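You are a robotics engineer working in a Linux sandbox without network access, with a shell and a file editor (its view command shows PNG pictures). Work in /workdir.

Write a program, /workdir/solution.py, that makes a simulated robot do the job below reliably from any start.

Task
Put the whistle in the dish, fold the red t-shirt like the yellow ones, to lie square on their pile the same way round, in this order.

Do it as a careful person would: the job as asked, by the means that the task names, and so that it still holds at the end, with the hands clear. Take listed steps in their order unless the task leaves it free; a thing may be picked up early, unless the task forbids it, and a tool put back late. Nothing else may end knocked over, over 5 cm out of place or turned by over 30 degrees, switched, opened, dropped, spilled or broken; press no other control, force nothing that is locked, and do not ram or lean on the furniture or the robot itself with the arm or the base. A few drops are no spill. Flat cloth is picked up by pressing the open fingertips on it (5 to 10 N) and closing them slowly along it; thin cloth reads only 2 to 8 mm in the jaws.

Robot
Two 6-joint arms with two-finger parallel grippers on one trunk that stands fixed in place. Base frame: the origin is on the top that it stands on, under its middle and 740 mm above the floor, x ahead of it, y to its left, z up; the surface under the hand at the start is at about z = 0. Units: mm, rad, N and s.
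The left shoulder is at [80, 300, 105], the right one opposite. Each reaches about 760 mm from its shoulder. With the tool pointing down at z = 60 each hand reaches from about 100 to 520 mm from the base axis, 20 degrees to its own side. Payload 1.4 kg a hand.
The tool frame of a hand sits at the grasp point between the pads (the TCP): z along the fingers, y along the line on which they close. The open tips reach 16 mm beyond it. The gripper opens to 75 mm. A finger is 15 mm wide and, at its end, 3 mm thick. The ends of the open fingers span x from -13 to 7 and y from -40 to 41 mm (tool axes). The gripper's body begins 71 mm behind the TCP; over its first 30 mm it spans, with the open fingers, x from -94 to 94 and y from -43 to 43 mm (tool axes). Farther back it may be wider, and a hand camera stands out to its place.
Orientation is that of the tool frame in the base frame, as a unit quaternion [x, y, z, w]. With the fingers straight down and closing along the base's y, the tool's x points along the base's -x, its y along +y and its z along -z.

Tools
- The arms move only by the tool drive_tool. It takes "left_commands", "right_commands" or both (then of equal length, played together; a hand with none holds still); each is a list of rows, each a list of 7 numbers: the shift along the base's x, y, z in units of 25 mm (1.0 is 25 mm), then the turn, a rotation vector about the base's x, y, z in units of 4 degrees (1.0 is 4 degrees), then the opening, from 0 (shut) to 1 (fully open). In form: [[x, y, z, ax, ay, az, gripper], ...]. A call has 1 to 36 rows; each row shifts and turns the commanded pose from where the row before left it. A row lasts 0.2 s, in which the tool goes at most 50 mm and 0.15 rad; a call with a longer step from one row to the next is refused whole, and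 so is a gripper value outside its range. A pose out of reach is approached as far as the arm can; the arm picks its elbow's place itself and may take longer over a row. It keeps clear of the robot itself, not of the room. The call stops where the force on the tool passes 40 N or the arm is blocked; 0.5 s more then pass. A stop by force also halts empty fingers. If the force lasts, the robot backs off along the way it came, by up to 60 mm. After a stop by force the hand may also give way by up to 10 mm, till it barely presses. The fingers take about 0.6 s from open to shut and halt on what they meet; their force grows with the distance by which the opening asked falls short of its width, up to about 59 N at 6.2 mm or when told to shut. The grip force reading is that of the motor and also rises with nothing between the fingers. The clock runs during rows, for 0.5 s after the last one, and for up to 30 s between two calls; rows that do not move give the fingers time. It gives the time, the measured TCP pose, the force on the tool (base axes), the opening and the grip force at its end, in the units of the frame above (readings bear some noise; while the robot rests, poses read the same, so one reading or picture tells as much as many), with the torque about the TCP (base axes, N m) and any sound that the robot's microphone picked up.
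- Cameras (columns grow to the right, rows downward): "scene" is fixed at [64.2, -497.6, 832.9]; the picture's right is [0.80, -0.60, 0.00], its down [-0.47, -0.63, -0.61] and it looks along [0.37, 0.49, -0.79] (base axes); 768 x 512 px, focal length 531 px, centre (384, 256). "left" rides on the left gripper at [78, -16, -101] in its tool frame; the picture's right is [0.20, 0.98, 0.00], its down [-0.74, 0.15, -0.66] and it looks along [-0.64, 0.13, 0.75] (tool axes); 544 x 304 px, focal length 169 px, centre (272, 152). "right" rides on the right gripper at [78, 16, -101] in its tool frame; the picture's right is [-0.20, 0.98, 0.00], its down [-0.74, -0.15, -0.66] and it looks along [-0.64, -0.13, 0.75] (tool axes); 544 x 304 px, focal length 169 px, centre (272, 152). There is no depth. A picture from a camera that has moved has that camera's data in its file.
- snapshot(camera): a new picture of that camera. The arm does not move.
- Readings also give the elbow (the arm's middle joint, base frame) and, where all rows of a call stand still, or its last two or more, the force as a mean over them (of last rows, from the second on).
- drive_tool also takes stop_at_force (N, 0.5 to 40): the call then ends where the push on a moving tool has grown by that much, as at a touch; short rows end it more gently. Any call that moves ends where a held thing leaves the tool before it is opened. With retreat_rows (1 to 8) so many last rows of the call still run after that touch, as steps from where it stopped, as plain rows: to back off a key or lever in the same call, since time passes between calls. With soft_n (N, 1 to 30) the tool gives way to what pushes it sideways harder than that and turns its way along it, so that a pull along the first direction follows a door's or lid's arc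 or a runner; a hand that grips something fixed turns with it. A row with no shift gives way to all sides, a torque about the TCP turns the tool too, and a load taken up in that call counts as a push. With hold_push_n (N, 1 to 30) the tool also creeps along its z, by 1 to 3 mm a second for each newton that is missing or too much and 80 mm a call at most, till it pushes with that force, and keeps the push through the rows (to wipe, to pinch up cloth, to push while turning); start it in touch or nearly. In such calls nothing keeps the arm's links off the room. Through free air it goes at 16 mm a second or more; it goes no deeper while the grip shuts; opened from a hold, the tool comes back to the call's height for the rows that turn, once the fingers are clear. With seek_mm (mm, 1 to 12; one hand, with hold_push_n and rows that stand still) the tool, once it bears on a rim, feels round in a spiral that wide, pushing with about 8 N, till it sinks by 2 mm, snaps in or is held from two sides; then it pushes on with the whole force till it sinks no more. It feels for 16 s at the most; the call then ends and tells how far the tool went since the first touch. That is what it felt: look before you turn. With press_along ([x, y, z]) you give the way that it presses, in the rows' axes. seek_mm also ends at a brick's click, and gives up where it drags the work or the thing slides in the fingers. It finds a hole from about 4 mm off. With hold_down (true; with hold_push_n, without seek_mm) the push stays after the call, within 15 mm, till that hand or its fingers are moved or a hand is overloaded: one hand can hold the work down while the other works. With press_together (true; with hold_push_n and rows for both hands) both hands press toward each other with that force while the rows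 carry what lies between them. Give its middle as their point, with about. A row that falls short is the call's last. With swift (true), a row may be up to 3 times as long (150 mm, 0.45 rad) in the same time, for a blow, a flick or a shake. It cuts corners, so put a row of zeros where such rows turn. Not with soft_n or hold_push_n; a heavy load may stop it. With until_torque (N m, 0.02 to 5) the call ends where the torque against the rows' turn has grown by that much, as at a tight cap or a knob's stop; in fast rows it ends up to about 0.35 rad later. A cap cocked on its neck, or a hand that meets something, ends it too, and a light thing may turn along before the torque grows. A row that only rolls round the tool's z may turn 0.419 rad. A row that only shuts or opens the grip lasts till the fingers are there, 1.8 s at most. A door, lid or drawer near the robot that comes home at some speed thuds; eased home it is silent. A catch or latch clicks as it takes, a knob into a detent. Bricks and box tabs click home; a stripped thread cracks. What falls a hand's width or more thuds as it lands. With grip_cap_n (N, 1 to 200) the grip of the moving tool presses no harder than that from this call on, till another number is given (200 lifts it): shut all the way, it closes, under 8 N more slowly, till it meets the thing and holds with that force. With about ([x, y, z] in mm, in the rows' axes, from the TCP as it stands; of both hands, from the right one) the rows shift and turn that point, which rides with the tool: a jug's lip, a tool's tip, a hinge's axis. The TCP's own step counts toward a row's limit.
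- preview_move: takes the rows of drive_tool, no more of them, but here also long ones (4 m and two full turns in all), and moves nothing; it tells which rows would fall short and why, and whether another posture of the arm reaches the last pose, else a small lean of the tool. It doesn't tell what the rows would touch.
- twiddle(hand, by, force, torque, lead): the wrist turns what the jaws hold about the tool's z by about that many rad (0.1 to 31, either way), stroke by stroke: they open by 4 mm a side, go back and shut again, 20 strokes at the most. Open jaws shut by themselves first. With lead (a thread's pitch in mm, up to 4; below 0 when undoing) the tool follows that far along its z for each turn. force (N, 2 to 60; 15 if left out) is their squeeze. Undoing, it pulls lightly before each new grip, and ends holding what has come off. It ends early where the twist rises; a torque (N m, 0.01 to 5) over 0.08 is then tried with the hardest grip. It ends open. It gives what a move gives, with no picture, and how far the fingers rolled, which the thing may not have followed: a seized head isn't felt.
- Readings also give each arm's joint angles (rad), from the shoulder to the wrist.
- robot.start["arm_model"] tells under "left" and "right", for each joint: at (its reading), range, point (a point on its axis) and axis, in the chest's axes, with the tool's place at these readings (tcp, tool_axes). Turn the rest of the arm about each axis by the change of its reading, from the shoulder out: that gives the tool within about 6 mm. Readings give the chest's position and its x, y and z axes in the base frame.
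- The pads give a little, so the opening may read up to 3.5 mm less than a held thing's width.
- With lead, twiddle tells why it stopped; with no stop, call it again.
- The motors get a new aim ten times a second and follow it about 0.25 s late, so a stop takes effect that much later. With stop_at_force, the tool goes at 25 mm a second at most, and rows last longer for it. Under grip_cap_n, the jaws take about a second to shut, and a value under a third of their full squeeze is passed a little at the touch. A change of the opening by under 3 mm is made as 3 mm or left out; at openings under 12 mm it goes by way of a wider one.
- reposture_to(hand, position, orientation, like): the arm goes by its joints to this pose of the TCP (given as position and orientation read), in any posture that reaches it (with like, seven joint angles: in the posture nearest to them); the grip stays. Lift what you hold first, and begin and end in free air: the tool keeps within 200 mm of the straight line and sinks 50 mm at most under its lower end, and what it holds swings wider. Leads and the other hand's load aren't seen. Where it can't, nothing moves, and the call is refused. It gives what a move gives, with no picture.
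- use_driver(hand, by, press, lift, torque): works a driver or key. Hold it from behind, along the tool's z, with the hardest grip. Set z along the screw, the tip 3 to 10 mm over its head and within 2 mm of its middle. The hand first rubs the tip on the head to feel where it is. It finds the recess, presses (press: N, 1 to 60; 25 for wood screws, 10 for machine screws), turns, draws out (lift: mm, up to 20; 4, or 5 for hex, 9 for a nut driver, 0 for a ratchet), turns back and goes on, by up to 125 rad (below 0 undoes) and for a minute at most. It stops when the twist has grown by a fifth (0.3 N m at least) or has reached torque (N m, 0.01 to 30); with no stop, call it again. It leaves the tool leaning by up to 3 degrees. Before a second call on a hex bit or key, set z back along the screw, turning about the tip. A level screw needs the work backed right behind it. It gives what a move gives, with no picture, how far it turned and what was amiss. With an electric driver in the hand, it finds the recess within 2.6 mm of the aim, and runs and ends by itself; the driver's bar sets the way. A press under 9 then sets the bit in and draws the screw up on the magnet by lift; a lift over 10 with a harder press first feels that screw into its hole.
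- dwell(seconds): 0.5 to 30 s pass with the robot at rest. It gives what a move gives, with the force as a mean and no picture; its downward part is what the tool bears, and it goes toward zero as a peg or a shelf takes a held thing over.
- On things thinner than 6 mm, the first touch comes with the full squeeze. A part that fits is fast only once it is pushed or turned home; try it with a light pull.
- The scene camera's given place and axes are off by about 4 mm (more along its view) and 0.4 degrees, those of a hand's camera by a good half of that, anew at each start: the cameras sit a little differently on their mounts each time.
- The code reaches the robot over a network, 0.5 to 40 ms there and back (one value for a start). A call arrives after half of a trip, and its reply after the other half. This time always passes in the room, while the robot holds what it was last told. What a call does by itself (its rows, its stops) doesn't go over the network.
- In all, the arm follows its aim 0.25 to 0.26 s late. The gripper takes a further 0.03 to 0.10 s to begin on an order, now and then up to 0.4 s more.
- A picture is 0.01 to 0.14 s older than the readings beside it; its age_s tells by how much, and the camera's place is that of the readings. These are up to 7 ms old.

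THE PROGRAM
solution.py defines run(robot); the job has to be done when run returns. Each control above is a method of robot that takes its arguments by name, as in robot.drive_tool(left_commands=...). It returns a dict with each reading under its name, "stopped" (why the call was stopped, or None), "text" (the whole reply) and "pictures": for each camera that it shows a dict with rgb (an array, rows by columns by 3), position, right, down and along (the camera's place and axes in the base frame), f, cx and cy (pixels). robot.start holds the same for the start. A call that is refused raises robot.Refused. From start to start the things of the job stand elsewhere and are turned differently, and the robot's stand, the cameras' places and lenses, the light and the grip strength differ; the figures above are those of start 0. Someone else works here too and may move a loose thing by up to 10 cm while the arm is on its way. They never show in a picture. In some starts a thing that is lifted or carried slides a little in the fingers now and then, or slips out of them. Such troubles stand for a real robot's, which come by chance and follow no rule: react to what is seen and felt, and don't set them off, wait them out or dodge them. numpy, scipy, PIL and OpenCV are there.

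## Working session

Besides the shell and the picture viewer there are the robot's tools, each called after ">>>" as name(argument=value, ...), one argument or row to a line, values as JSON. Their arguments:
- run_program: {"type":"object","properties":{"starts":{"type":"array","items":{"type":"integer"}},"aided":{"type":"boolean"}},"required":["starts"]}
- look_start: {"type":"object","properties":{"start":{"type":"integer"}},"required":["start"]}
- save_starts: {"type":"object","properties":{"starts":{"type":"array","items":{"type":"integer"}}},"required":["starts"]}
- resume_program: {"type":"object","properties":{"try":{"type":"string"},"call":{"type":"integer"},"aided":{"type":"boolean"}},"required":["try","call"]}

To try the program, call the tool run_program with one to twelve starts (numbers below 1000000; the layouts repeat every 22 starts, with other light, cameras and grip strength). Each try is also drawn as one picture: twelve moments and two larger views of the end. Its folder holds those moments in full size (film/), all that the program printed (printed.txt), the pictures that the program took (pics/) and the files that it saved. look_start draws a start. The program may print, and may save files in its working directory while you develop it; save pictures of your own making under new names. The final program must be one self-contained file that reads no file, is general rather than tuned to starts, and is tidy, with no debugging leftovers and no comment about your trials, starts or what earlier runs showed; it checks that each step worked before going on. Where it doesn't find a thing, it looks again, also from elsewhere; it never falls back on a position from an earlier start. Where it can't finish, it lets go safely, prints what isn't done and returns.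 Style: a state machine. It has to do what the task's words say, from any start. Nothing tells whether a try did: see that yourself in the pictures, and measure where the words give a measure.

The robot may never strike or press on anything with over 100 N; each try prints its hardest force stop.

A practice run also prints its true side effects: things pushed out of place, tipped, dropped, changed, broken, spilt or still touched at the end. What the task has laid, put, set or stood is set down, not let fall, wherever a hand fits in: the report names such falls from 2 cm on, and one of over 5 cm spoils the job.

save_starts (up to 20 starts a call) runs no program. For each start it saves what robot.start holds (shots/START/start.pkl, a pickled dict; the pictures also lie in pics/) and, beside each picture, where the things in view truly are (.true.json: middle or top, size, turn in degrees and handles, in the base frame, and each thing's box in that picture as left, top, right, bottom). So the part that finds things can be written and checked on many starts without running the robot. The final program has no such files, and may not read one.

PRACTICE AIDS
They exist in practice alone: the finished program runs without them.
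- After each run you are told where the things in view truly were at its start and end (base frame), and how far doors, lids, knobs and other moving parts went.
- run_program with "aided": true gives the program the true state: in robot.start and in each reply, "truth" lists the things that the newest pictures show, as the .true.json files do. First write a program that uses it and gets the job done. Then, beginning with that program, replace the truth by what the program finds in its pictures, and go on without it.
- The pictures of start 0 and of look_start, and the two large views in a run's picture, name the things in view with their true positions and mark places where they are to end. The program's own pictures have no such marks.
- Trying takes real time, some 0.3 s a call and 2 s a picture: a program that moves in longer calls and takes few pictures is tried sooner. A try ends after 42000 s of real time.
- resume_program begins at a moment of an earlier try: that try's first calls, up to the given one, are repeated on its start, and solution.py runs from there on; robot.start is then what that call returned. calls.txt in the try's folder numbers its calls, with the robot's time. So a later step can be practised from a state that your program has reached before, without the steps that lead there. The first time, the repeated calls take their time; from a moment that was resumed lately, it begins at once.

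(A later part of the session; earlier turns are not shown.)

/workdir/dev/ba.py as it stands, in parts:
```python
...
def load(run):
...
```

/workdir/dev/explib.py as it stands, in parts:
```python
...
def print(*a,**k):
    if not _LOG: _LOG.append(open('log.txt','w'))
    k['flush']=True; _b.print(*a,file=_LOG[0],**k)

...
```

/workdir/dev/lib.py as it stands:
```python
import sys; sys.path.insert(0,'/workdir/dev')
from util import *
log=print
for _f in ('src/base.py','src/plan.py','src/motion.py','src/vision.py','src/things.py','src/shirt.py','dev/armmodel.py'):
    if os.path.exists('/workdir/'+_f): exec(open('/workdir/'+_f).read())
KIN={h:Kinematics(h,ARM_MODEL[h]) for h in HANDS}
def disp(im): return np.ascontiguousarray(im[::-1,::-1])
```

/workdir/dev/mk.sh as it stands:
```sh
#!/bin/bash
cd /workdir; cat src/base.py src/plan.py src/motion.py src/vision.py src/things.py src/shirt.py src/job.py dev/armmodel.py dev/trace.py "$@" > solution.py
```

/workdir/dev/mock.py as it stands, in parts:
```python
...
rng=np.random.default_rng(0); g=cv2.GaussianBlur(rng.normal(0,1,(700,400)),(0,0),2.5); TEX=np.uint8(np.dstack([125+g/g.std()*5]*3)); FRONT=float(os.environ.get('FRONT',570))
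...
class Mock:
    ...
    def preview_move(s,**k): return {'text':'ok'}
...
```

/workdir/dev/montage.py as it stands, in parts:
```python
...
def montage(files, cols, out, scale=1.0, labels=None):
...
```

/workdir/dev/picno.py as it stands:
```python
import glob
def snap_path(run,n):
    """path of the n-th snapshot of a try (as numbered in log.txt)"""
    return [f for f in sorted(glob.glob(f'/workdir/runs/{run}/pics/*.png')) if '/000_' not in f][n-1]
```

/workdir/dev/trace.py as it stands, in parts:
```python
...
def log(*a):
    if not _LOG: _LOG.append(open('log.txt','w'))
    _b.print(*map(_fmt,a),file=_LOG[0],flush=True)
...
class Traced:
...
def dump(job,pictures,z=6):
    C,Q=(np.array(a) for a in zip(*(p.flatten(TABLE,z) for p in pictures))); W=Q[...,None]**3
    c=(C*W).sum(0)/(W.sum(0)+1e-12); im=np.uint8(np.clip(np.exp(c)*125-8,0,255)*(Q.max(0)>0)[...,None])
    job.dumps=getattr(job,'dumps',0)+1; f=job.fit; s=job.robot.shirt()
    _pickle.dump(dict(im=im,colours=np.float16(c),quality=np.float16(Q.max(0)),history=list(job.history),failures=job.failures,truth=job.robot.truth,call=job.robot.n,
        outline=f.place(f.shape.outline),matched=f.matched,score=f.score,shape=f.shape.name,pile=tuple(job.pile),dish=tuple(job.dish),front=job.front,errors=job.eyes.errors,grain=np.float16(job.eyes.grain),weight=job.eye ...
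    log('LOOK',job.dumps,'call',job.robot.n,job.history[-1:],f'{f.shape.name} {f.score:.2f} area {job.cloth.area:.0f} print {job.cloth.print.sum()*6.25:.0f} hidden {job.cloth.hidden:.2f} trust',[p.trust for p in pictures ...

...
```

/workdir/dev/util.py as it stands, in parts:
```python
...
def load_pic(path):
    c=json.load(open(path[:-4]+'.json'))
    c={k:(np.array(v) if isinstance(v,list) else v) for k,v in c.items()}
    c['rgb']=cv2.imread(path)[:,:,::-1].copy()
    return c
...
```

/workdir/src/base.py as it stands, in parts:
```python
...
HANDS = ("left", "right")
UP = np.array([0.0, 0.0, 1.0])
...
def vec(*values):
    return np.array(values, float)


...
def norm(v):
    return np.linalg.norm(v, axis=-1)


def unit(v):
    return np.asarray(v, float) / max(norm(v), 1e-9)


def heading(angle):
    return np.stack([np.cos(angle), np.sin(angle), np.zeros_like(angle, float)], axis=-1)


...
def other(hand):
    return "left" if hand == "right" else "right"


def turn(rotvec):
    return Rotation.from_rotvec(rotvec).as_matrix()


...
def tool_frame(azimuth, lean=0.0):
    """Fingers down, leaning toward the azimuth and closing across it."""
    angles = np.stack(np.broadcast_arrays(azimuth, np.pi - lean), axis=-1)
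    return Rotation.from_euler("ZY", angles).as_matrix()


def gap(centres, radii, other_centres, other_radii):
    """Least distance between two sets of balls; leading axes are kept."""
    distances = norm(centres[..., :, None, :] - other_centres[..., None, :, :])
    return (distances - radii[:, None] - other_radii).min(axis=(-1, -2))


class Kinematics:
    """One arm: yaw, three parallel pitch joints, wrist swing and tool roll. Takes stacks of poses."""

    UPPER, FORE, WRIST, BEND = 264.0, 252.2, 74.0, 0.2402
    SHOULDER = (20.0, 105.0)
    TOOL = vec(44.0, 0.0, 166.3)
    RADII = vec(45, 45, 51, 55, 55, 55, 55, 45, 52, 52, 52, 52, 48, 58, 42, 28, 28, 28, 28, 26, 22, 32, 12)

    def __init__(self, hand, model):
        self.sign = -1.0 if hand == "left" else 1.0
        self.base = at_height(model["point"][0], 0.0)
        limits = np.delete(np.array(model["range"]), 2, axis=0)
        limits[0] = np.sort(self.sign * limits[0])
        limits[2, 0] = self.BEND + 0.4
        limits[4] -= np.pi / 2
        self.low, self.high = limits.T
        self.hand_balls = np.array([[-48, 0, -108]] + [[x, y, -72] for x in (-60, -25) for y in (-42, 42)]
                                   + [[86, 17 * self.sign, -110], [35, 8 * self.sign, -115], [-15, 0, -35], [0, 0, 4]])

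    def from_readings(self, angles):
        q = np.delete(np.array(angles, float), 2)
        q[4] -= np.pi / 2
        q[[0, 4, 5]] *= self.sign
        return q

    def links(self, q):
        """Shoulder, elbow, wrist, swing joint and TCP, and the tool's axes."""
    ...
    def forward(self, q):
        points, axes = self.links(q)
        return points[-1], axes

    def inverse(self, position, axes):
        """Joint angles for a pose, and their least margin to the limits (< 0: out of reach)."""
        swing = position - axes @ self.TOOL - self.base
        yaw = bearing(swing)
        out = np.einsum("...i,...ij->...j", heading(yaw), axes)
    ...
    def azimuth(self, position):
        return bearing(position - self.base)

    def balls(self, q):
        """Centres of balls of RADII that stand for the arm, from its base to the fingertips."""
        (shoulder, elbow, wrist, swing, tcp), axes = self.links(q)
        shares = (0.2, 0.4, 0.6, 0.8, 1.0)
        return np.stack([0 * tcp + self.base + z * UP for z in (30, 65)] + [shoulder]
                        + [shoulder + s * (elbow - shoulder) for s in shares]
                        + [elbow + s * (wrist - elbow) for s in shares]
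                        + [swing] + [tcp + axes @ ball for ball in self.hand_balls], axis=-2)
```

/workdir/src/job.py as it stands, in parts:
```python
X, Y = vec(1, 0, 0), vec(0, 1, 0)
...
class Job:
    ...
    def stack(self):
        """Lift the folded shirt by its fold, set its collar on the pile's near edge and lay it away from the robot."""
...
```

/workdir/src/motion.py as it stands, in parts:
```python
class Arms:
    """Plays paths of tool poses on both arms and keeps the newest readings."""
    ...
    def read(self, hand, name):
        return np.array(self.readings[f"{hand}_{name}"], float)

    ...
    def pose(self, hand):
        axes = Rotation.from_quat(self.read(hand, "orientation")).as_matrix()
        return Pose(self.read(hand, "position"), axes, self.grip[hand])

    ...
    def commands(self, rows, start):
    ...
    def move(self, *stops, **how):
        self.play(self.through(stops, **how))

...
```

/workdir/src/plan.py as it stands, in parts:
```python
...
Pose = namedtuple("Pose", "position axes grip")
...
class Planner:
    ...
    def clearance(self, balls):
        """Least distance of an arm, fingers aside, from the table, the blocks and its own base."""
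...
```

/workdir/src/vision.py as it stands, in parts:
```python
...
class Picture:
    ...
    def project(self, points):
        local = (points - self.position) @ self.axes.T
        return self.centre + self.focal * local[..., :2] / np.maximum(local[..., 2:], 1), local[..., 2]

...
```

View /workdir/dev/m0.png

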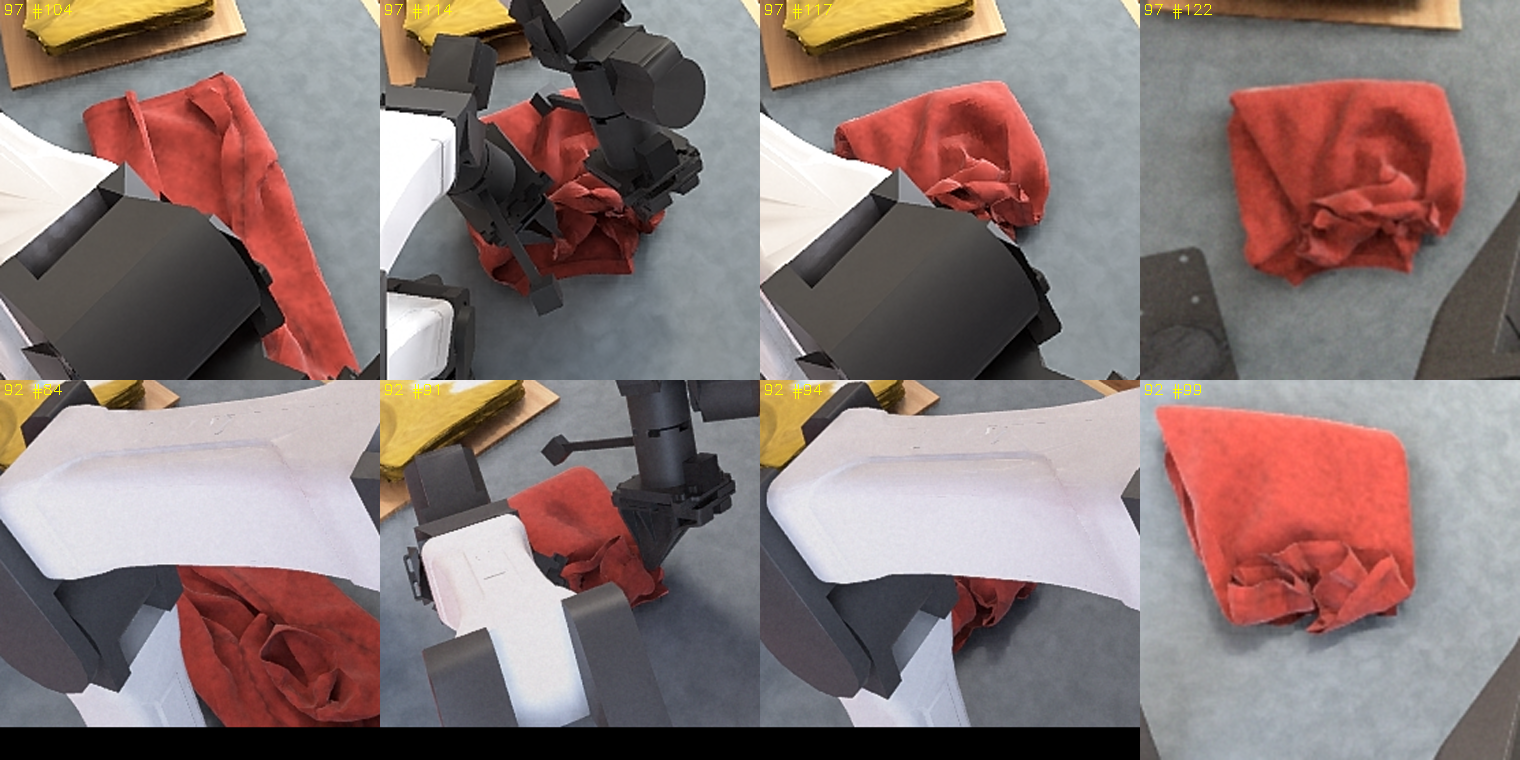

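```bash
cd /workdir && python3 - <<'EOF'
import json,collections
D=json.load(open('runs/009_start0/previews.json'))
n=0
for d in D:
    if d['kind']=='pair' and 'other arm' in d['text']:
        print(d['n'],d['text'][:900]); print('--'); n+=1
        if n>2: break
print([d['text'] for d in D if 'short' not in d['text']][0])
print([d['text'] for d in D if 'body' in d['text']][0][:600])
EOF
tail -3 runs/009_start0/calls.txt; grep -h "other arm\|leant" runs/040_start*/log.txt | cut -c1-260 | head -40
```

```text
10 left hand would fall short: row 8, 9, 10 (row 8: the arm would meet the other arm; short by 8.0 mm and 0.035 rad; another posture of the arm reaches the last pose)
--
9 right hand would fall short: row 8 (row 8: the arm would meet the other arm; short by 54.0 mm and 0.087 rad; another posture of the arm reaches the last pose)
--
11 left hand would fall short: row 8, 9 (row 8: the arm would meet the other arm; short by 40.0 mm and 0.052 rad; another posture of the arm reaches the last pose)
right hand would fall short: row 8, 9 (row 8: the arm would meet the other arm; short by 9.0 mm and 0.052 rad; another posture of the arm reaches the last pose)
--
every row is in reach
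right hand would fall short: row 7 (row 7: the arm would meet the robot's body; short by 22.0 mm and 0.0 rad; no clear posture reaches the last pose from here)
259 4.7 s preview_move
260 4.7 s preview_move
261 4.7 s preview_move
[172] w3421 t270.0 | l [321, -46, 118] F[1, -1, 0] w2.8 g7 | r [190, -50, 122] F[-1, 0, 0] w3.8 g13  right hand out of reach, approached as far as the arm can: row 2 (row 2: the arm would meet the other arm; short by 15.0 mm and 0.07 rad)
[173] w3434 t270.8 | l [325, -50, 130] F[2, -1, 0] w2.8 g8  left hand out of reach, approached as far as the arm can: row 1 (row 1: the arm would meet the other arm; short by 5.0 mm and 0.035 rad)
[174] w3447 t271.5 | r [190, -50, 122] F[1, 0, -1] w3.8 g13  right hand out of reach, approached as far as the arm can: row 1 (row 1: the arm would meet the other arm; short by 9.0 mm and 0.122 rad)
[170] w2948 t247.6 | l [345, -45, 170] F[-2, 1, -1] w41.8 g0 | r [188, -39, 160] F[0, 0, -1] w40.8 g0  right hand out of reach, approached as far as the arm can: row 2 (row 2: the arm would meet the other arm; short by 25.0 mm and 0.087 rad)
[179] w2966 t260.8 | l [347, -49, 168] F[-2, 2, -2] w41.8 g0 | r [187, -31, 171] F[0, -1, -2] w40.8 g0  right hand out of reach, approached as far as the arm can: row 3 (row 3: the arm would meet the other arm; short by 17.0 mm and 0.07 rad)
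[192] w2987 t275.4 | l [351, -43, 145] F[-2, 2, -1] w41.8 g0 | r [182, -17, 143] F[-1, -2, -1] w40.8 g0  left hand out of reach, approached as far as the arm can: row 3 (row 3: the arm would meet the other arm; short by 58.0 mm and 0.157 rad) right hand out of
[167] w3092 t257.5 | l [334, -61, 69] F[-1, 1, -2] w2.9 g52 | r [212, -34, 71] F[0, -2, -2] w2.6 g8  right hand out of reach, approached as far as the arm can: row 2 (row 2: the arm would meet the other arm; short by 5.0 mm and 0.0 rad)
[168] w3113 t258.3 | l [337, -46, 107] F[3, -3, 1] w2.9 g51 | r [215, -30, 77] F[0, 0, -1] w2.6 g8  right hand out of reach, approached as far as the arm can: row 1 (row 1: the arm would meet the other arm; short by 23.0 mm and 0.087 rad)
[169] w3140 t259.4 | l [336, -54, 90] F[-2, 2, -1] w2.9 g51  left hand out of reach, approached as far as the arm can: row 3 (row 3: the arm would meet the other arm; short by 7.0 mm and 0.017 rad)
[170] w3158 t260.2 | r [215, -30, 77] F[1, 0, -1] w2.6 g8  right hand out of reach, approached as far as the arm can: row 1 (row 1: the arm would meet the other arm; short by 14.0 mm and 0.105 rad)
[171] w3197 t261.9 | r [215, -30, 78] F[1, 0, -1] w33.6 g0  right hand out of reach, approached as far as the arm can: row 5 (row 5: the arm would meet the other arm; short by 25.0 mm and 0.0 rad)
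[186] w3637 t298.8 | l [347, -29, 124] F[2, -2, 1] w3.8 g11 | r [240, -4, 129] F[1, -2, -1] w2.6 g15  right hand out of reach, approached as far as the arm can: row 2 (row 2: the arm would meet the other arm; short by 3.0 mm and 0.017 rad) the left forearm lea
[187] w3658 t300.0 | l [350, -27, 137] F[0, 0, -1] w3.8 g11  left hand out of reach, approached as far as the arm can: row 3 (row 3: the arm would meet the other arm; short by 32.0 mm and 0.07 rad) the left forearm leant on something, up to 10 N
[188] w3671 t300.7 | r [238, -3, 129] F[0, -2, -1] w2.6 g16  right hand out of reach, approached as far as the arm can: row 1 (row 1: the arm would meet the other arm; short by 4.0 mm and 0.14 rad) the left forearm leant on something, up to 6 N
[189] w3713 t303.6 | l [384, 191, 472] F[-1, -1, -1] w22.9 g0  the left forearm leant on something, up to 6 N
[200] w3742 t316.3 | l [355, -9, 65] F[-1, 2, 0] w40.9 g0 | r [228, 19, 44] F[-1, -1, 0] w41.5 g0  left hand out of reach, approached as far as the arm can: row 2 (row 2: the arm would meet the other arm; short by 9.0 mm and 0.035 rad)
[203] w3834 t322.4 | l [329, -25, 122] F[4, -4, 2] w4.1 g19 | r [247, -5, 123] F[0, 1, 0] w3.5 g10  right hand out of reach, approached as far as the arm can: row 1 (row 1: the arm would meet the other arm; short by 16.0 mm and 0.017 rad)
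[204] w3854 t323.8 | l [327, -27, 133] F[0, 0, 0] w4.1 g19  left hand out of reach, approached as far as the arm can: row 4 (row 4: the arm would meet the other arm; short by 17.0 mm and 0.035 rad)
[205] w3867 t324.5 | r [247, -4, 124] F[0, 0, 0] w3.5 g9  right hand out of reach, approached as far as the arm can: row 1 (row 1: the arm would meet the other arm; short by 6.0 mm and 0.105 rad)
[162] w2822 t247.5 | l [342, -49, 169] F[1, -1, 0] w40.7 g0 | r [182, -25, 170] F[0, -3, -2] w41.2 g0  right hand out of reach, approached as far as the arm can: row 3 (row 3: the arm would meet the other arm; short by 8.0 mm and 0.035 rad)
[171] w2841 t261.2 | l [341, -50, 168] F[2, -2, 2] w40.7 g0 | r [184, -23, 170] F[0, -3, -2] w41.2 g0  right hand out of reach, approached as far as the arm can: row 3 (row 3: the arm would meet the other arm; short by 5.0 mm and 0.017 rad)
[180] w2860 t274.8 | l [344, -51, 170] F[-2, 2, -2] w40.7 g0 | r [184, -28, 168] F[0, -2, -2] w41.2 g0  right hand out of reach, approached as far as the arm can: row 3 (row 3: the arm would meet the other arm; short by 13.0 mm and 0.052 rad)
[162] w2710 t242.6 | l [351, -45, 173] F[-3, 3, -2] w41.6 g0 | r [178, -32, 170] F[-1, -2, -1] w41.2 g0  right hand out of reach, approached as far as the arm can: row 2 (row 2: the arm would meet the other arm; short by 3.0 mm and 0.017 rad)
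[171] w2729 t256.4 | l [344, -82, 134] F[0, -1, 0] w41.6 g0 | r [188, -56, 152] F[1, 0, 0] w41.2 g0 stopped in row 3 (left hand): the arm was blocked (arm near the other arm); the commanded pose is now the measured one left hand out of reach, approached as far
TROUBLE stopped in row 3 (left hand): the arm was blocked (arm near the other arm); the commanded pose is now the measured one
[180] w2748 t270.2 | l [345, -87, 130] F[-2, 2, 0] w41.6 g0 | r [190, -63, 147] F[0, -1, -2] w41.2 g0 stopped in row 3 (left hand): the arm was blocked (arm near the other arm); the commanded pose is now the measured one left hand out of reach, approached as f
TROUBLE stopped in row 3 (left hand): the arm was blocked (arm near the other arm); the commanded pose is now the measured one
[221] w3776 t340.1 | l [360, -42, 174] F[-3, 3, -2] w41.0 g0 | r [186, -40, 162] F[0, -2, -1] w41.0 g0  right hand out of reach, approached as far as the arm can: row 3 (row 3: the arm would meet the other arm; short by 28.0 mm and 0.122 rad)
[238] w3983 t367.1 | l [324, -80, 117] F[1, -1, 0] w2.3 g11 | r [188, -33, 90] F[0, 0, -1] w2.7 g33  right hand out of reach, approached as far as the arm can: row 3 (row 3: the arm would meet the other arm; short by 35.0 mm and 0.035 rad)
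[239] w3998 t368.0 | l [331, -60, 127] F[-4, 4, -2] w2.3 g11 | r [189, -27, 97] F[-1, 1, 0] w2.7 g33  right hand out of reach, approached as far as the arm can: row 1 (row 1: the arm would meet the other arm; short by 10.0 mm and 0.052 rad)
[240] w4022 t369.3 | l [331, -70, 128] F[0, 0, -1] w2.3 g11  left hand out of reach, approached as far as the arm can: row 4 (row 4: the arm would meet the other arm; short by 20.0 mm and 0.052 rad)
[241] w4035 t370.1 | r [189, -26, 97] F[0, 1, -1] w2.7 g33  right hand out of reach, approached as far as the arm can: row 1 (row 1: the arm would meet the other arm; short by 23.0 mm and 0.087 rad)
[199] w3346 t291.3 | l [350, 62, 125] F[1, 0, 0] w2.9 g9 | r [218, 68, 128] F[0, 0, 0] w4.3 g52  right hand out of reach, approached as far as the arm can: row 7 (row 7: the arm would meet the other arm; short by 4.0 mm and 0.035 rad)
[200] w3364 t292.1 | l [349, 62, 125] F[1, -1, 0] w2.9 g9  left hand out of reach, approached as far as the arm can: row 1 (row 1: the arm would meet the other arm; short by 42.0 mm and 0.087 rad)
[201] w3395 t293.4 | r [292, -28, 127] F[-2, 3, 1] w4.3 g52  right hand out of reach, approached as far as the arm can: row 4 (row 4: the arm would meet the other arm; short by 39.0 mm and 0.122 rad)
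[202] w3421 t294.6 | l [359, 72, 133] F[1, 0, -2] w22.7 g0 | r [297, -34, 128] F[0, 2, 1] w22.0 g0  right hand out of reach, approached as far as the arm can: row 1 (row 1: the arm would meet the other arm; short by 45.0 mm and 0.279 rad)
[213] w3608 t324.6 | l [344, -27, 131] F[-2, 1, -2] w2.6 g10 | r [226, -22, 123] F[0, -3, -1] w3.0 g58  right hand out of reach, approached as far as the arm can: row 3 (row 3: the arm would meet the other arm; short by 5.0 mm and 0.052 rad) the right forearm 
[214] w3625 t325.5 | l [353, -27, 127] F[2, -3, 1] w2.6 g9  left hand out of reach, approached as far as the arm can: row 2 (row 2: the arm would meet the other arm; short by 24.0 mm and 0.052 rad) the left forearm leant on something, up to 14 N
[215] w3641 t326.3 | r [226, -22, 123] F[0, -2, -1] w3.0 g58  right hand out of reach, approached as far as the arm can: row 1 (row 1: the arm would meet the other arm; short by 8.0 mm and 0.105 rad) the left forearm leant on something, up to 12 N
[216] w3677 t329.1 | l [384, 196, 466] F[2, 1, 4] w22.8 g0  the right forearm leant on something, up to 10 N
```

```bash
cd /workdir && cat > dev/exp8.py <<'EOF'
def run(robot):
    raw=robot; robot=Traced(robot); A=Arms(robot); K=A.kin; R=Kinematics.RADII
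    seed=int(abs(robot.start['pictures']['scene']['position'][0])*10+abs(robot.start['pictures']['scene']['position'][1])*1000); rng=np.random.default_rng(seed)
    up={h:Pose(*K[h].forward(vec(0.5 if h=='left' else -0.3,0,1.2,1.3,0,0)),.3) for h in HANDS}
    A.move(up,pace=A.QUICK,by_joints=True)
    q0={h:K[h].inverse(*up[h][:2])[0] for h in HANDS}
    def g(ql,qr): return gap(K['left'].balls(ql),R,K['right'].balls(qr),R)
    def batch(N=3000):
        pl=np.c_[rng.uniform(120,480,N),rng.uniform(-280,350,N),rng.choice([20,40,80,120,180,280,400],N)]
        a=np.where(rng.random(N)<.55,np.pi+rng.uniform(-.5,.6,N),rng.uniform(np.pi-.5,2*np.pi+.3,N))
        pr=pl+heading(a)*rng.uniform(50,280,N)[:,None]+UP*rng.normal(0,20,N)[:,None]; pr[:,2]=np.maximum(pr[:,2],15)
        P={'left':pl,'right':pr}; AX={}; Q={}; ok=np.ones(N,bool)
        for h in HANDS:
            own=K[h].azimuth(P[h]); lean=(np.interp(P[h][:,2],(140,470),(0,1.25))+rng.uniform(0,.4,N))[:,None]*heading(own-np.pi/2)
            AX[h]=turn(lean+heading(rng.uniform(0,6.3,N))*rng.uniform(0,.8,N)[:,None])@tool_frame(own+rng.uniform(-1.95,1.95,N))
            Q[h],m=K[h].inverse(P[h],AX[h]); ok&=(m>.08)&(A.plan.clearance(K[h].balls(Q[h]))>5)
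        G=g(Q['left'],Q['right']); ok&=(G>-45)&(G<15)
        for i in np.flatnonzero(ok):
            for _ in range(6):
                m=HANDS[rng.integers(2)]; d=unit(rng.normal(0,1,3)*(1,1,.6)+.8*unit(P[m][i]-P[other(m)][i]))
                ps=P[m][i]+np.outer(np.linspace(170,0,31),d); q,mg=K[m].inverse(ps,np.repeat(AX[m][i][None],31,0))
                if mg.min()<.06 or ps[0,2]<10 or A.plan.clearance(K[m].balls(q)).min()<5: continue
                s={m:q[0],other(m):Q[other(m)][i]}; t=np.linspace(0,1,7)[1:,None]
                pre={h:q0[h]+(s[h]-q0[h])*t for h in HANDS}
                if g(pre['left'],pre['right']).min()<45: continue
                yield {m:np.vstack([pre[m],q[1:]]),other(m):np.vstack([pre[other(m)],np.repeat(s[other(m)][None],30,0)])}
                break
    out=[]; t0=_time.time()
    while len(out)<900 and _time.time()-t0<900:
        for path in batch():
            F={h:K[h].forward(path[h]) for h in HANDS}
            rows=[{h:Pose(F[h][0][k],F[h][1][k],.3) for h in HANDS} for k in range(36)]
            try: t=raw.preview_move(**A.commands(rows,A.aim))['text']
            except robot.Refused as e: t='REFUSED '+str(e)
            out.append(dict(text=t,path={h:np.float32(path[h]) for h in HANDS}))
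            if _time.time()-t0>900 or len(out)>=900: break
    _pickle.dump(dict(out=out,aim={h:tuple(A.aim[h]) for h in HANDS},pose={h:tuple(A.pose(h)) for h in HANDS}),open('previews.pkl','wb'))
    log('done',len(out),_time.time()-t0)
EOF
dev/mk.sh dev/exp8.py && time PYTHONDONTWRITEBYTECODE=1 python3 dev/mock.py; cat /tmp/mock/log.txt
```

```text
[1] w0 t1.1 | l [354, 461, 295] F[0, 0, -1] w22.5 g0 | r [380, -399, 295] F[0, 0, 0] w22.5 g0  
done 900 10.92
real	0m11.845s
user	0m11.411s
sys	0m0.400s
```

>>> run_program(
  starts=[0,1,2,3,4,8],
  aided=true,
)

```text
start 0: the program ran to its end; ended at 20 s after 901 calls; force stops 0; side effects: none; picture: runs/041_start0/film.png
truly, at the start (base frame, mm): whistle middle [472.0, 152.0, 11.0], turned 66.0 degrees; dish top [505.0, 248.0, 4.0], turned -170.0 degrees; red t-shirt middle [394.0, -366.0, 28.0], its own corners (two of the hem, then the upper outer ends) [[420.0, -312.0, 36.0], [419.0, -369.0, 1.0], [364.0, -412.0, 1.0], [396.0, -258.0, 15.0]], the middle of its top edge [337.0, -343.0, 2.0], 20% lying open; folded yellow t-shirt middle [282.0, 242.0, 39.0], turned 86.0 degrees; folded yellow t-shirt middle [279.0, 248.0, 18.0], turned 86.0 degrees; dish middle [505.0, 248.0, 9.0], turned -170.0 degrees; laundry board middle [281.0, 244.0, 4.0], turned 86.0 degrees
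truly, at the end (base frame, mm): whistle middle [472.0, 152.0, 11.0], turned 66.0 degrees; dish top [505.0, 248.0, 4.0], turned -170.0 degrees; red t-shirt middle [394.0, -366.0, 28.0], its own corners (two of the hem, then the upper outer ends) [[420.0, -312.0, 36.0], [419.0, -369.0, 1.0], [364.0, -412.0, 1.0], [396.0, -258.0, 15.0]], the middle of its top edge [337.0, -343.0, 2.0], 20% lying open; folded yellow t-shirt middle [282.0, 242.0, 39.0], turned 86.0 degrees; folded yellow t-shirt middle [279.0, 248.0, 18.0], turned 86.0 degrees; laundry board middle [281.0, 244.0, 4.0], turned 86.0 degrees; dish middle [505.0, 248.0, 9.0], turned -170.0 degrees

start 1: the program ran to its end; ended at 46 s after 901 calls; force stops 0; side effects: none; picture: runs/041_start1/film.png
truly, at the start (base frame, mm): whistle middle [507.0, 156.0, 11.0], turned 118.0 degrees; dish top [514.0, 308.0, 4.0], turned 95.0 degrees; red t-shirt middle [316.0, -334.0, 28.0], its own corners (two of the hem, then the upper outer ends) [[316.0, -274.0, 36.0], [340.0, -325.0, 1.0], [311.0, -388.0, 1.0], [270.0, -237.0, 15.0]], the middle of its top edge [256.0, -339.0, 2.0], 20% lying open; folded yellow t-shirt middle [280.0, 222.0, 39.0], turned 84.0 degrees; dish middle [514.0, 308.0, 9.0], turned 95.0 degrees; folded yellow t-shirt middle [278.0, 230.0, 18.0], turned 84.0 degrees; laundry board middle [279.0, 224.0, 4.0], turned 84.0 degrees
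truly, at the end (base frame, mm): whistle middle [507.0, 156.0, 11.0], turned 118.0 degrees; dish top [514.0, 308.0, 4.0], turned 95.0 degrees; red t-shirt middle [316.0, -334.0, 28.0], its own corners (two of the hem, then the upper outer ends) [[316.0, -274.0, 36.0], [340.0, -325.0, 1.0], [311.0, -388.0, 1.0], [270.0, -237.0, 15.0]], the middle of its top edge [256.0, -339.0, 2.0], 20% lying open; folded yellow t-shirt middle [280.0, 222.0, 39.0], turned 84.0 degrees; dish middle [514.0, 308.0, 9.0], turned 95.0 degrees; folded yellow t-shirt middle [278.0, 230.0, 18.0], turned 84.0 degrees; laundry board middle [279.0, 224.0, 4.0], turned 84.0 degrees

start 2: the program ran to its end; ended at 21 s after 901 calls; force stops 0; side effects: none; picture: runs/041_start2/film.png
truly, at the start (base frame, mm): whistle middle [513.0, 158.0, 11.0], turned 81.0 degrees; dish top [521.0, 288.0, 4.0], turned 81.0 degrees; red t-shirt middle [371.0, -285.0, 28.0], its own corners (two of the hem, then the upper outer ends) [[361.0, -226.0, 36.0], [393.0, -272.0, 1.0], [374.0, -339.0, 1.0], [310.0, -196.0, 15.0]], the middle of its top edge [312.0, -300.0, 2.0], 20% lying open; folded yellow t-shirt middle [292.0, 261.0, 39.0], turned 83.0 degrees; folded yellow t-shirt middle [290.0, 271.0, 18.0], turned 82.0 degrees; laundry board middle [291.0, 263.0, 4.0], turned 82.0 degrees; dish middle [521.0, 288.0, 9.0], turned 81.0 degrees
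truly, at the end (base frame, mm): whistle middle [513.0, 158.0, 11.0], turned 81.0 degrees; dish top [521.0, 288.0, 4.0], turned 81.0 degrees; red t-shirt middle [371.0, -285.0, 28.0], its own corners (two of the hem, then the upper outer ends) [[361.0, -226.0, 36.0], [393.0, -272.0, 1.0], [374.0, -339.0, 1.0], [310.0, -196.0, 15.0]], the middle of its top edge [312.0, -300.0, 2.0], 20% lying open; folded yellow t-shirt middle [292.0, 261.0, 39.0], turned 83.0 degrees; folded yellow t-shirt middle [290.0, 271.0, 18.0], turned 82.0 degrees; laundry board middle [291.0, 263.0, 4.0], turned 82.0 degrees; dish middle [521.0, 288.0, 9.0], turned 81.0 degrees

start 3: the program ran to its end; ended at 33 s after 901 calls; force stops 0; side effects: none; picture: runs/041_start3/film.png
truly, at the start (base frame, mm): whistle middle [435.0, 11.0, 11.0], turned 66.0 degrees; dish top [466.0, 142.0, 4.0], turned 92.0 degrees; red t-shirt middle [318.0, -468.0, 28.0], its own corners (two of the hem, then the upper outer ends) [[312.0, -408.0, 36.0], [341.0, -457.0, 1.0], [317.0, -523.0, 1.0], [263.0, -375.0, 15.0]], the middle of its top edge [258.0, -478.0, 2.0], 20% lying open; dish middle [466.0, 142.0, 9.0], turned 92.0 degrees; folded yellow t-shirt middle [262.0, 121.0, 39.0], turned 92.0 degrees; folded yellow t-shirt middle [256.0, 123.0, 18.0], turned 91.0 degrees; laundry board middle [261.0, 123.0, 4.0], turned 92.0 degrees
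truly, at the end (base frame, mm): whistle middle [435.0, 11.0, 11.0], turned 66.0 degrees; dish top [466.0, 142.0, 4.0], turned 92.0 degrees; red t-shirt middle [318.0, -468.0, 28.0], its own corners (two of the hem, then the upper outer ends) [[312.0, -408.0, 36.0], [341.0, -457.0, 1.0], [317.0, -523.0, 1.0], [263.0, -375.0, 15.0]], the middle of its top edge [258.0, -478.0, 2.0], 20% lying open; folded yellow t-shirt middle [262.0, 121.0, 39.0], turned 92.0 degrees

start 4: the program ran to its end; ended at 25 s after 901 calls; force stops 0; side effects: none; picture: runs/041_start4/film.png
truly, at the start (base frame, mm): whistle middle [488.0, 130.0, 11.0], turned 105.0 degrees; dish top [506.0, 265.0, 4.0], turned -18.0 degrees; red t-shirt middle [401.0, -391.0, 28.0], its own corners (two of the hem, then the upper outer ends) [[405.0, -331.0, 36.0], [426.0, -384.0, 1.0], [391.0, -445.0, 1.0], [363.0, -290.0, 15.0]], the middle of its top edge [341.0, -391.0, 2.0], 20% lying open; dish middle [506.0, 265.0, 9.0], turned -18.0 degrees; folded yellow t-shirt middle [289.0, 207.0, 39.0], turned 91.0 degrees; folded yellow t-shirt middle [285.0, 209.0, 18.0], turned 90.0 degrees; laundry board middle [288.0, 208.0, 4.0], turned 91.0 degrees
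truly, at the end (base frame, mm): whistle middle [488.0, 130.0, 11.0], turned 105.0 degrees; dish top [506.0, 265.0, 4.0], turned -18.0 degrees; red t-shirt middle [401.0, -391.0, 28.0], its own corners (two of the hem, then the upper outer ends) [[405.0, -331.0, 36.0], [426.0, -384.0, 1.0], [391.0, -445.0, 1.0], [363.0, -290.0, 15.0]], the middle of its top edge [341.0, -391.0, 2.0], 20% lying open; folded yellow t-shirt middle [289.0, 207.0, 39.0], turned 91.0 degrees; folded yellow t-shirt middle [285.0, 209.0, 18.0], turned 90.0 degrees; dish middle [506.0, 265.0, 9.0], turned -18.0 degrees; laundry board middle [288.0, 208.0, 4.0], turned 91.0 degrees

start 8: the program ran to its end; ended at 18 s after 901 calls; force stops 0; side effects: none; picture: runs/041_start8/film.png
truly, at the start (base frame, mm): whistle middle [510.0, 130.0, 11.0], turned 76.0 degrees; dish top [491.0, 267.0, 4.0], turned -97.0 degrees; red t-shirt middle [363.0, -368.0, 28.0], its own corners (two of the hem, then the upper outer ends) [[357.0, -308.0, 36.0], [386.0, -357.0, 1.0], [361.0, -422.0, 1.0], [309.0, -275.0, 15.0]], the middle of its top edge [303.0, -378.0, 2.0], 20% lying open; dish middle [491.0, 267.0, 9.0], turned -97.0 degrees; folded yellow t-shirt middle [282.0, 194.0, 39.0], turned 79.0 degrees; folded yellow t-shirt middle [280.0, 204.0, 18.0], turned 79.0 degrees; laundry board middle [281.0, 196.0, 4.0], turned 79.0 degrees
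truly, at the end (base frame, mm): whistle middle [510.0, 130.0, 11.0], turned 76.0 degrees; dish top [491.0, 267.0, 4.0], turned -97.0 degrees; red t-shirt middle [363.0, -368.0, 28.0], its own corners (two of the hem, then the upper outer ends) [[357.0, -308.0, 36.0], [386.0, -357.0, 1.0], [361.0, -422.0, 1.0], [309.0, -275.0, 15.0]], the middle of its top edge [303.0, -378.0, 2.0], 20% lying open; folded yellow t-shirt middle [282.0, 194.0, 39.0], turned 79.0 degrees; dish middle [491.0, 267.0, 9.0], turned -97.0 degrees; folded yellow t-shirt middle [280.0, 204.0, 18.0], turned 79.0 degrees; laundry board middle [281.0, 196.0, 4.0], turned 79.0 degrees
```

```bash
cd /workdir && cat runs/041_start*/log.txt | grep done; cat > dev/fit2.py <<'EOF'
exec(open('/workdir/dev/lib.py').read())
import re,collections
D=sum([pickle.load(open(f,'rb'))['out'] for f in sorted(glob.glob('/workdir/runs/04[12]_start*/previews.pkl'))],[])
B={h:[] for h in HANDS}; FREE={h:[] for h in HANDS}; cnt=collections.Counter(); first=[]
for d in D:
    ms=re.findall(r'\(row (\d+): ([^;]*);',d['text'])
    if not ms:
        cnt[d['text'][:30]]+=1
        if d['text'].startswith('every'):
            for k in (35,30,25): [FREE[h].append(d['path'][h][k]) for h in HANDS]
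        continue
    k,why=min((int(a),b) for a,b in ms); cnt[(why,k>7)]+=1
    if 'other arm' in why and k>7:
        first.append(k)
        for h in HANDS: B[h].append((d['path'][h][k-1]+d['path'][h][k-2])/2); FREE[h].append(d['path'][h][max(k-6,5)])
B={h:np.array(v,float) for h,v in B.items()}; FREE={h:np.array(v,float) for h,v in FREE.items()}
if __name__=='__main__':
    print(cnt); R=Kinematics.RADII
    bl,br=(KIN[h].balls(B[h]) for h in HANDS); M=norm(bl[:,:,None]-br[:,None])-R[:,None]-R; G=M.min((1,2))
    print(len(G),np.percentile(G,[0,1,5,25,50,75,95,99,100]).round(),np.bincount(first))
    I=np.array(np.unravel_index(M.reshape(len(M),-1).argmin(1),M.shape[1:])).T
    for i in range(len(R)):
        m=(I==i).any(1)
        if m.any(): print(i,m.sum(),np.percentile(G[m],[5,50,95,100]).round())
EOF
python3 dev/fit2.py
```

```text
done 900 168
done 900 189
done 900 170
done 900 178
done 900 174
done 900 167
Counter({'every row is in reach': 3756, ('the arm would meet the other arm', True): 1561, ("the arm would meet the robot's body", False): 77, ("the arm would meet the robot's body", True): 4, ('the arm would meet the other arm', False): 2})
1561 [-51. -45. -38. -22.  -8.  12.  30.  47.  70.] [  0   0   0   0   0   0   0   0   0   4   4   8   7  10  11   8  17  16
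  13  22  32  36  39  40  40  87  74  80  82 104 105  87 123 113 133 128
 138]
2 1 [-9. -9. -9. -9.]
3 4 [-26. -15.  -9.  -8.]
4 8 [-18.   1.  25.  30.]
5 17 [-28.  19.  28.  28.]
6 10 [-18.  -3.  40.  42.]
7 2 [ 6. 21. 36. 38.]
8 13 [-5. 30. 60. 60.]
9 13 [-30.   7.  49.  51.]
10 28 [-31.  -2.  18.  19.]
11 48 [-24.  16.  34.  36.]
12 74 [-28.  -5.  31.  41.]
13 613 [-30.   8.  35.  70.]
14 171 [-43. -18.  18.  42.]
15 492 [-38. -10.  29.  51.]
16 430 [-38.  -9.  33.  52.]
17 256 [-38. -12.  18.  51.]
18 155 [-39. -13.  26.  39.]
19 352 [-41. -13.  29.  52.]
20 68 [-41. -19.   4.  21.]
21 108 [-36. -19.  17.  44.]
22 54 [-24. -12.  30.  45.]
```

```bash
cd /workdir && cat > dev/fit3.py <<'EOF'
import sys; sys.path.insert(0,'/workdir/dev')
from fit2 import *
def frames(h,q):
    k=KIN[h]; P,axes=k.links(q); yaw,lift,elbow,wrist,swing,roll=q.T; z=0*yaw
    Rs=[Rotation.from_euler('ZYX',np.c_[yaw,p,s]).as_matrix() for p,s in ((lift,z),(lift+elbow-k.BEND,z),(lift+elbow+wrist,z),(lift+elbow+wrist,swing))]+[axes]
    O=[P[0],P[1],P[3],P[3],P[4]]
    return np.float32(np.stack(O,1)),np.float32(np.stack(Rs,1)*vec(1,k.sign,1))
Q={h:np.vstack([B[h],FREE[h]]) for h in HANDS}; nb=len(B['left'])
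F={h:frames(h,Q[h]) for h in HANDS}
def evalm(L,W,idx):
    C={h:F[h][0][idx][:,L]+np.einsum('nkij,kj->nki',F[h][1][idx][:,L],np.float32(W[:,:3])) for h in HANDS}
    a,b=C['left'],C['right']; o=a[:,-1:]; a=a-o; b=b-o
    M=np.sqrt(np.maximum((a*a).sum(-1)[:,:,None]+(b*b).sum(-1)[:,None]-2*a@b.transpose(0,2,1),1))-np.float32(W[:,3,None]+W[:,3])
    i,j=np.unravel_index(M.reshape(len(M),-1).argmin(1),M.shape[1:]); n=np.arange(len(M))
    u=a[n,i]-b[n,j]; u/=norm(u)[:,None]
    return M[n,i,j],i,j,u
def fit(L,W,steps=600,lr=1.5,prior=2e-6):
    W0=W.copy(); W=W.copy(); m=v=0; rng=np.random.default_rng(0)
    for t in range(steps):
        if t%50==0:
            G=evalm(L,W,np.arange(nb,len(Q['left'])))[0]; hard=nb+np.flatnonzero(G<14); pool=np.r_[np.arange(nb),hard]
        idx=rng.choice(pool,900); G,i,j,u=evalm(L,W,idx)
        d=np.where(idx<nb,np.clip(G/6,-1,2.5),np.clip(G/6,-1,0))/len(idx); g=np.zeros_like(W); n=np.arange(len(idx))
        for h,k,s in (('left',i,1),('right',j,-1)):
            np.add.at(g,k,np.c_[s*np.einsum('nij,ni->nj',F[h][1][idx,L[k]],u),-np.ones(len(idx))]*d[:,None])
        g+=prior*(W-W0); m=.9*m+.1*g; v=.99*v+.01*g*g
        W-=lr*(1-t/steps)*m/(np.sqrt(v/(1-.99**(t+1)))+3e-4); W[:,3]=np.clip(W[:,3],6,52)
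    return W
def report(L,W):
    G,i,j,u=evalm(L,W,np.arange(len(Q['left'])))
    print('boundary',np.percentile(G[:nb],[0,1,5,25,50,75,95,99,100]).round(),'free',np.percentile(G[nb:],[0,.1,1,5]).round())
    return G,np.bincount(np.r_[i[:nb],j[:nb]],minlength=len(L))
if __name__=='__main__':
    if os.path.exists('/workdir/dev/balls.pkl') and not os.environ.get('NEW'): L,W=pickle.load(open('/workdir/dev/balls.pkl','rb'))
    else:
        S=[(0,0,0,z,42) for z in (53,106,158,211,264)]+[(1,-60*(1-z/252),0,z,40) for z in (40,90,140,190,250)]
        S+=[(2,x,0,z,33) for x,z in ((-60,0),(-50,-50),(50,0),(0,-70))]+[(2,0,y,-60,25) for y in (-40,40)]+[(3,0,0,0,35),(3,0,0,40,30)]
        S+=[(4,-44,0,-95,30)]+[(4,x,y,-72,20) for x in (-65,-25) for y in (-35,35)]+[(4,-85,0,-95,22),(4,82,17,-105,18),(4,30,8,-115,12),(4,-22,0,-42,22),(4,-5,0,-5,12)]
        S=np.array(S,float); L=S[:,0].astype(int); W=S[:,1:]
    report(L,W)
    for _ in range(2): W=fit(L,W); G,c=report(L,W)
    for l,w,k in zip(L,W,c): print(l,w.round(),k)
    pickle.dump((L,W),open('/workdir/dev/balls.pkl','wb'))
EOF
time python3 dev/fit3.py
```

```text
boundary [-48. -31. -23. -10.  -2.   5.  15.  26.  53.] free [-40. -34. -27. -18.]
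boundary [-17.  -9.  -7.  -3.   0.   3.   7.  12.  17.] free [-10.  -7.  -3.   2.]
boundary [-20.  -9.  -6.  -3.   0.   3.   7.  11.  16.] free [-11.  -6.  -3.   2.]
0 [-2.  0. 36. 44.] 4
0 [  4.   3. 102.  37.] 4
0 [  1.  -4. 158.  39.] 7
0 [ -0.   5. 216.  43.] 22
0 [ -1.  15. 276.  46.] 4
1 [-48.  35.  40.  52.] 34
1 [-41.  -0.  88.  39.] 0
1 [-26.   2. 138.  33.] 28
1 [-13. -10. 202.  48.] 102
1 [  1.   4. 253.  46.] 391
2 [-70.   0.   8.  30.] 1007
2 [-64.  -2. -17.  35.] 627
2 [ 37. -16. -12.  13.] 2
2 [  0.   0. -70.  33.] 0
2 [  3. -29. -58.  14.] 0
2 [ -2.  29. -66.  16.] 0
3 [-2. -8. -8. 39.] 143
3 [ 1. -3. 12. 34.] 140
4 [-72.  43. -86.   6.] 73
4 [-92. -29. -59.   6.] 80
4 [-92.  26. -57.   6.] 106
4 [ 18. -32. -61.   6.] 16
4 [  4.  43. -66.   6.] 42
4 [ -90.    4. -102.    6.] 39
4 [  93.   25. -110.    7.] 150
4 [  28.    9. -120.    6.] 26
4 [-16. -18.  -3.   6.] 24
4 [ 1.  7. 17.  6.] 51
real	0m18.047s
user	0m16.846s
sys	0m1.330s
```

```bash
cd /workdir && cat > /tmp/a.py <<'EOF'
import sys; sys.path.insert(0,'/workdir/dev')
from fit3 import *
L,W=pickle.load(open('/workdir/dev/balls.pkl','rb'))
G,i,j,u=evalm(L,W,np.arange(len(Q['left'])))
T=np.zeros((5,5),int); np.add.at(T,(L[i[:nb]],L[j[:nb]]),1); print(T)
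# distance between hand cores in free configurations
for c in ((-44,0,-65),(-44,0,-110),(-20,0,-35)):
    C={h:F[h][0][:,4]+F[h][1][:,4]@vec(*c) for h in HANDS}; d=norm(C['left']-C['right']); print(c,np.sort(d[nb:])[:8].round(),np.sort(d[:nb])[:8].round())
S=[(0,0,0,z,42) for z in (53,106,158,211,264)]+[(1,-48,0,40,46),(1,-41,0,88,39),(1,-26,0,138,35),(1,-13,0,200,42),(1,0,0,253,46)]
S+=[(2,-70,0,8,30),(2,-64,0,-17,35),(2,-50,0,-50,25),(3,0,0,-5,38),(3,0,0,40,28)]
S+=[(4,-44,0,-95,28)]+[(4,x,y,-64,14) for x in (-80,-45,-8) for y in (-28,28)]+[(4,-72,30,-88,14),(4,-80,0,-100,14),(4,88,19,-108,14),(4,50,12,-116,8),(4,15,6,-120,8),(4,-25,0,-40,18),(4,-8,0,-12,14),(4,-3,0,8,8)]
S=np.array(S,float); L=S[:,0].astype(int); W=S[:,1:]
report(L,W)
W=fit(L,W,1500,1.0,4e-5); G,c=report(L,W)
for l,w,k in zip(L,W,c): print(l,w.round(),k)
pickle.dump((L,W),open('/workdir/dev/balls.pkl','wb'))
EOF
python3 /tmp/a.py
```

```text
[[  0   0  20   0   8]
 [  0  40 358   0  19]
 [  8  91 353  44 113]
 [  0   0 116   1  78]
 [  5   7 180  43  77]]
(-44, 0, -65) [36. 38. 39. 39. 40. 40. 42. 44.] [32. 39. 41. 43. 49. 50. 50. 52.]
(-44, 0, -110) [63. 71. 72. 77. 79. 80. 81. 81.] [69. 73. 75. 77. 77. 81. 81. 82.]
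(-20, 0, -35) [29. 31. 31. 32. 37. 37. 39. 41.] [27. 32. 39. 41. 54. 54. 57. 58.]
boundary [-30. -21. -15.  -6.  -2.   3.   8.  22.  40.] free [-35. -28. -20. -12.]
boundary [-14.  -9.  -6.  -2.   0.   3.   8.  12.  21.] free [-10.  -7.  -3.   1.]
0 [-0.  1. 47. 44.] 6
0 [  0.  -1. 105.  41.] 3
0 [ -0.  -2. 158.  39.] 7
0 [ -1.   3. 213.  44.] 22
0 [  1.   2. 263.  44.] 1
1 [-42.  29.  40.  52.] 36
1 [-41.  -0.  88.  39.] 0
1 [-25.  -0. 138.  34.] 32
1 [-11.  -9. 204.  47.] 103
1 [  2.   3. 255.  46.] 385
2 [-69.  -1.   8.  32.] 1014
2 [-66.  -1. -19.  33.] 584
2 [-47.   2. -47.  20.] 1
3 [-2. -8. -5. 39.] 165
3 [ 3.  1. 21. 29.] 99
4 [-47.  -1. -97.   6.] 1
4 [-89. -30. -58.   6.] 82
4 [-93.  26. -59.   6.] 111
4 [-46. -25. -74.   6.] 8
4 [-35.  38. -66.   6.] 32
4 [-14. -31. -66.   6.] 10
4 [ -1.  37. -66.   6.] 35
4 [-74.  40. -83.   6.] 72
4 [-89.   1. -99.   6.] 41
4 [  93.   24. -109.    7.] 149
4 [  45.   17. -112.    6.] 30
4 [  10.    4. -123.    6.] 11
4 [-21.   0. -45.   6.] 4
4 [-19. -15. -10.   6.] 17
4 [-1.  2. 16.  7.] 61
```

```bash
cd /workdir && cp -r src dev/old/src_040 && python3 - <<'EOF'
import re
p='src/base.py'; s=open(p).read()
s=s.replace('''    RADII = vec(45, 45, 51, 55, 55, 55, 55, 45, 52, 52, 52, 52, 48, 58, 42, 28, 28, 28, 28, 26, 22, 32, 12)
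''','''    # Balls that stand for the arm: on its base (height), on its links (link, along it, outward) and on the hand (tool frame).
    BASE_BALLS = {30: 45, 65: 45}
    LINK_BALLS = {(0, 0, 0): 50, (0, 53, 0): 45, (0, 106, 0): 42, (0, 158, 0): 42, (0, 211, 0): 44, (0, 264, 0): 45,
                  (1, 35, 45): 46, (1, 88, 41): 39, (1, 140, 26): 37, (1, 200, 12): 45, (1, 253, 0): 46,
                  (2, 52, 63): 34, (2, 80, 69): 33, (2, 71, 0): 40}
    HAND_BALLS = {(-44, 0, -128): 33, (-54, 5, -92): 38, (-76, 22, -70): 23, (-76, -22, -70): 23, (-18, 22, -70): 23,
                  (-18, -22, -70): 23, (84, 18, -107): 20, (45, 11, -115): 14, (12, 6, -122): 14,
                  (-25, 0, -38): 28, (-3, 0, 0): 15}
    RADII = vec(*BASE_BALLS.values(), *LINK_BALLS.values(), *HAND_BALLS.values())
''')
s=s.replace('''        self.hand_balls = np.array([[-48, 0, -108]] + [[x, y, -72] for x in (-60, -25) for y in (-42, 42)]
                                   + [[86, 17 * self.sign, -110], [35, 8 * self.sign, -115], [-15, 0, -35], [0, 0, 4]])
''','')
a=s.index('        (shoulder, elbow, wrist, swing, tcp), axes = self.links(q)')
s=s[:a]+'''        points, axes = self.links(q)
        ways = [(b - a) / norm(b - a)[..., None] for a, b in zip(points, points[1:4])]
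        backs = [np.cross(way, heading(q[..., 0] + np.pi / 2)) for way in ways]
        return np.stack([0 * points[0] + self.base + z * UP for z in self.BASE_BALLS]
                        + [points[k] + along * ways[k] + out * backs[k] for k, along, out in self.LINK_BALLS]
                        + [points[-1] + axes @ vec(x, self.sign * y, z) for x, y, z in self.HAND_BALLS], axis=-2)
'''
open(p,'w').write(s)
EOF
python3 dev/fit2.py | head -3; cat > /tmp/a.py <<'EOF'
exec(open('/workdir/dev/lib.py').read())
from picno import snap_path
ims=[]
for d,n in (('040_start97',114),('040_start92',91),('040_start92',74),('040_start97',101)):
    c=load_pic(snap_path(d,n)); st=json.load(open(f'/workdir/runs/{d}/state_{n:03d}.json')); im=cv2.resize(np.uint8(255*(c['rgb'][...,::-1]/255.)**.6),None,fx=1.3,fy=1.3)
    for h in HANDS:
        b=KIN[h].balls(KIN[h].from_readings(st[h+'_joint angles'])); uv,z=project(c,b)
        for p,zz,r in zip(uv,z,Kinematics.RADII): cv2.circle(im,np.int32(p*1.3).tolist(),int(1.3*r*c['f']/zz),(0,255,0) if h=='left' else (255,128,0),1)
    ims.append(im[:600,:800])
montage(ims,2,'/workdir/dev/m0.png')
# old self-collision data
D=sum([json.load(open(f'/workdir/runs/009_start{s}/previews.json')) for s in range(4)],[]); R=Kinematics.RADII; G=[];Y=[]
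for d in D:
    t=d['text']
    if d['kind']=='base' and not ('short' in t and 'body' not in t):
        b=KIN['right'].balls(np.array([r['right'] for r in d['path'][-3:]])); G.append(gap(b[:,13:],R[13:],b[:,:6],R[:6]).min()); Y.append('short' in t)
G=np.array(G);Y=np.array(Y); print('hit',np.sort(G[Y])[-12:].round(),'clear',np.sort(G[~Y])[:12].round())
EOF
python3 /tmp/a.py
```

```text
Counter({'every row is in reach': 3756, ('the arm would meet the other arm', True): 1561, ("the arm would meet the robot's body", False): 77, ("the arm would meet the robot's body", True): 4, ('the arm would meet the other arm', False): 2})
1561 [-41. -35. -27. -11.  -5.  -1.   5.  19.  37.] [  0   0   0   0   0   0   0   0   0   4   4   8   7  10  11   8  17  16
  13  22  32  36  39  40  40  87  74  80  82 104 105  87 123 113 133 128
hit [ 2.  3.  4.  5.  5.  6.  6.  7.  7. 11. 13. 24.] clear [-10.  -8.  -6.  -5.  -4.  -3.  -3.  -2.  -2.  -1.  -1.  -1.]
```

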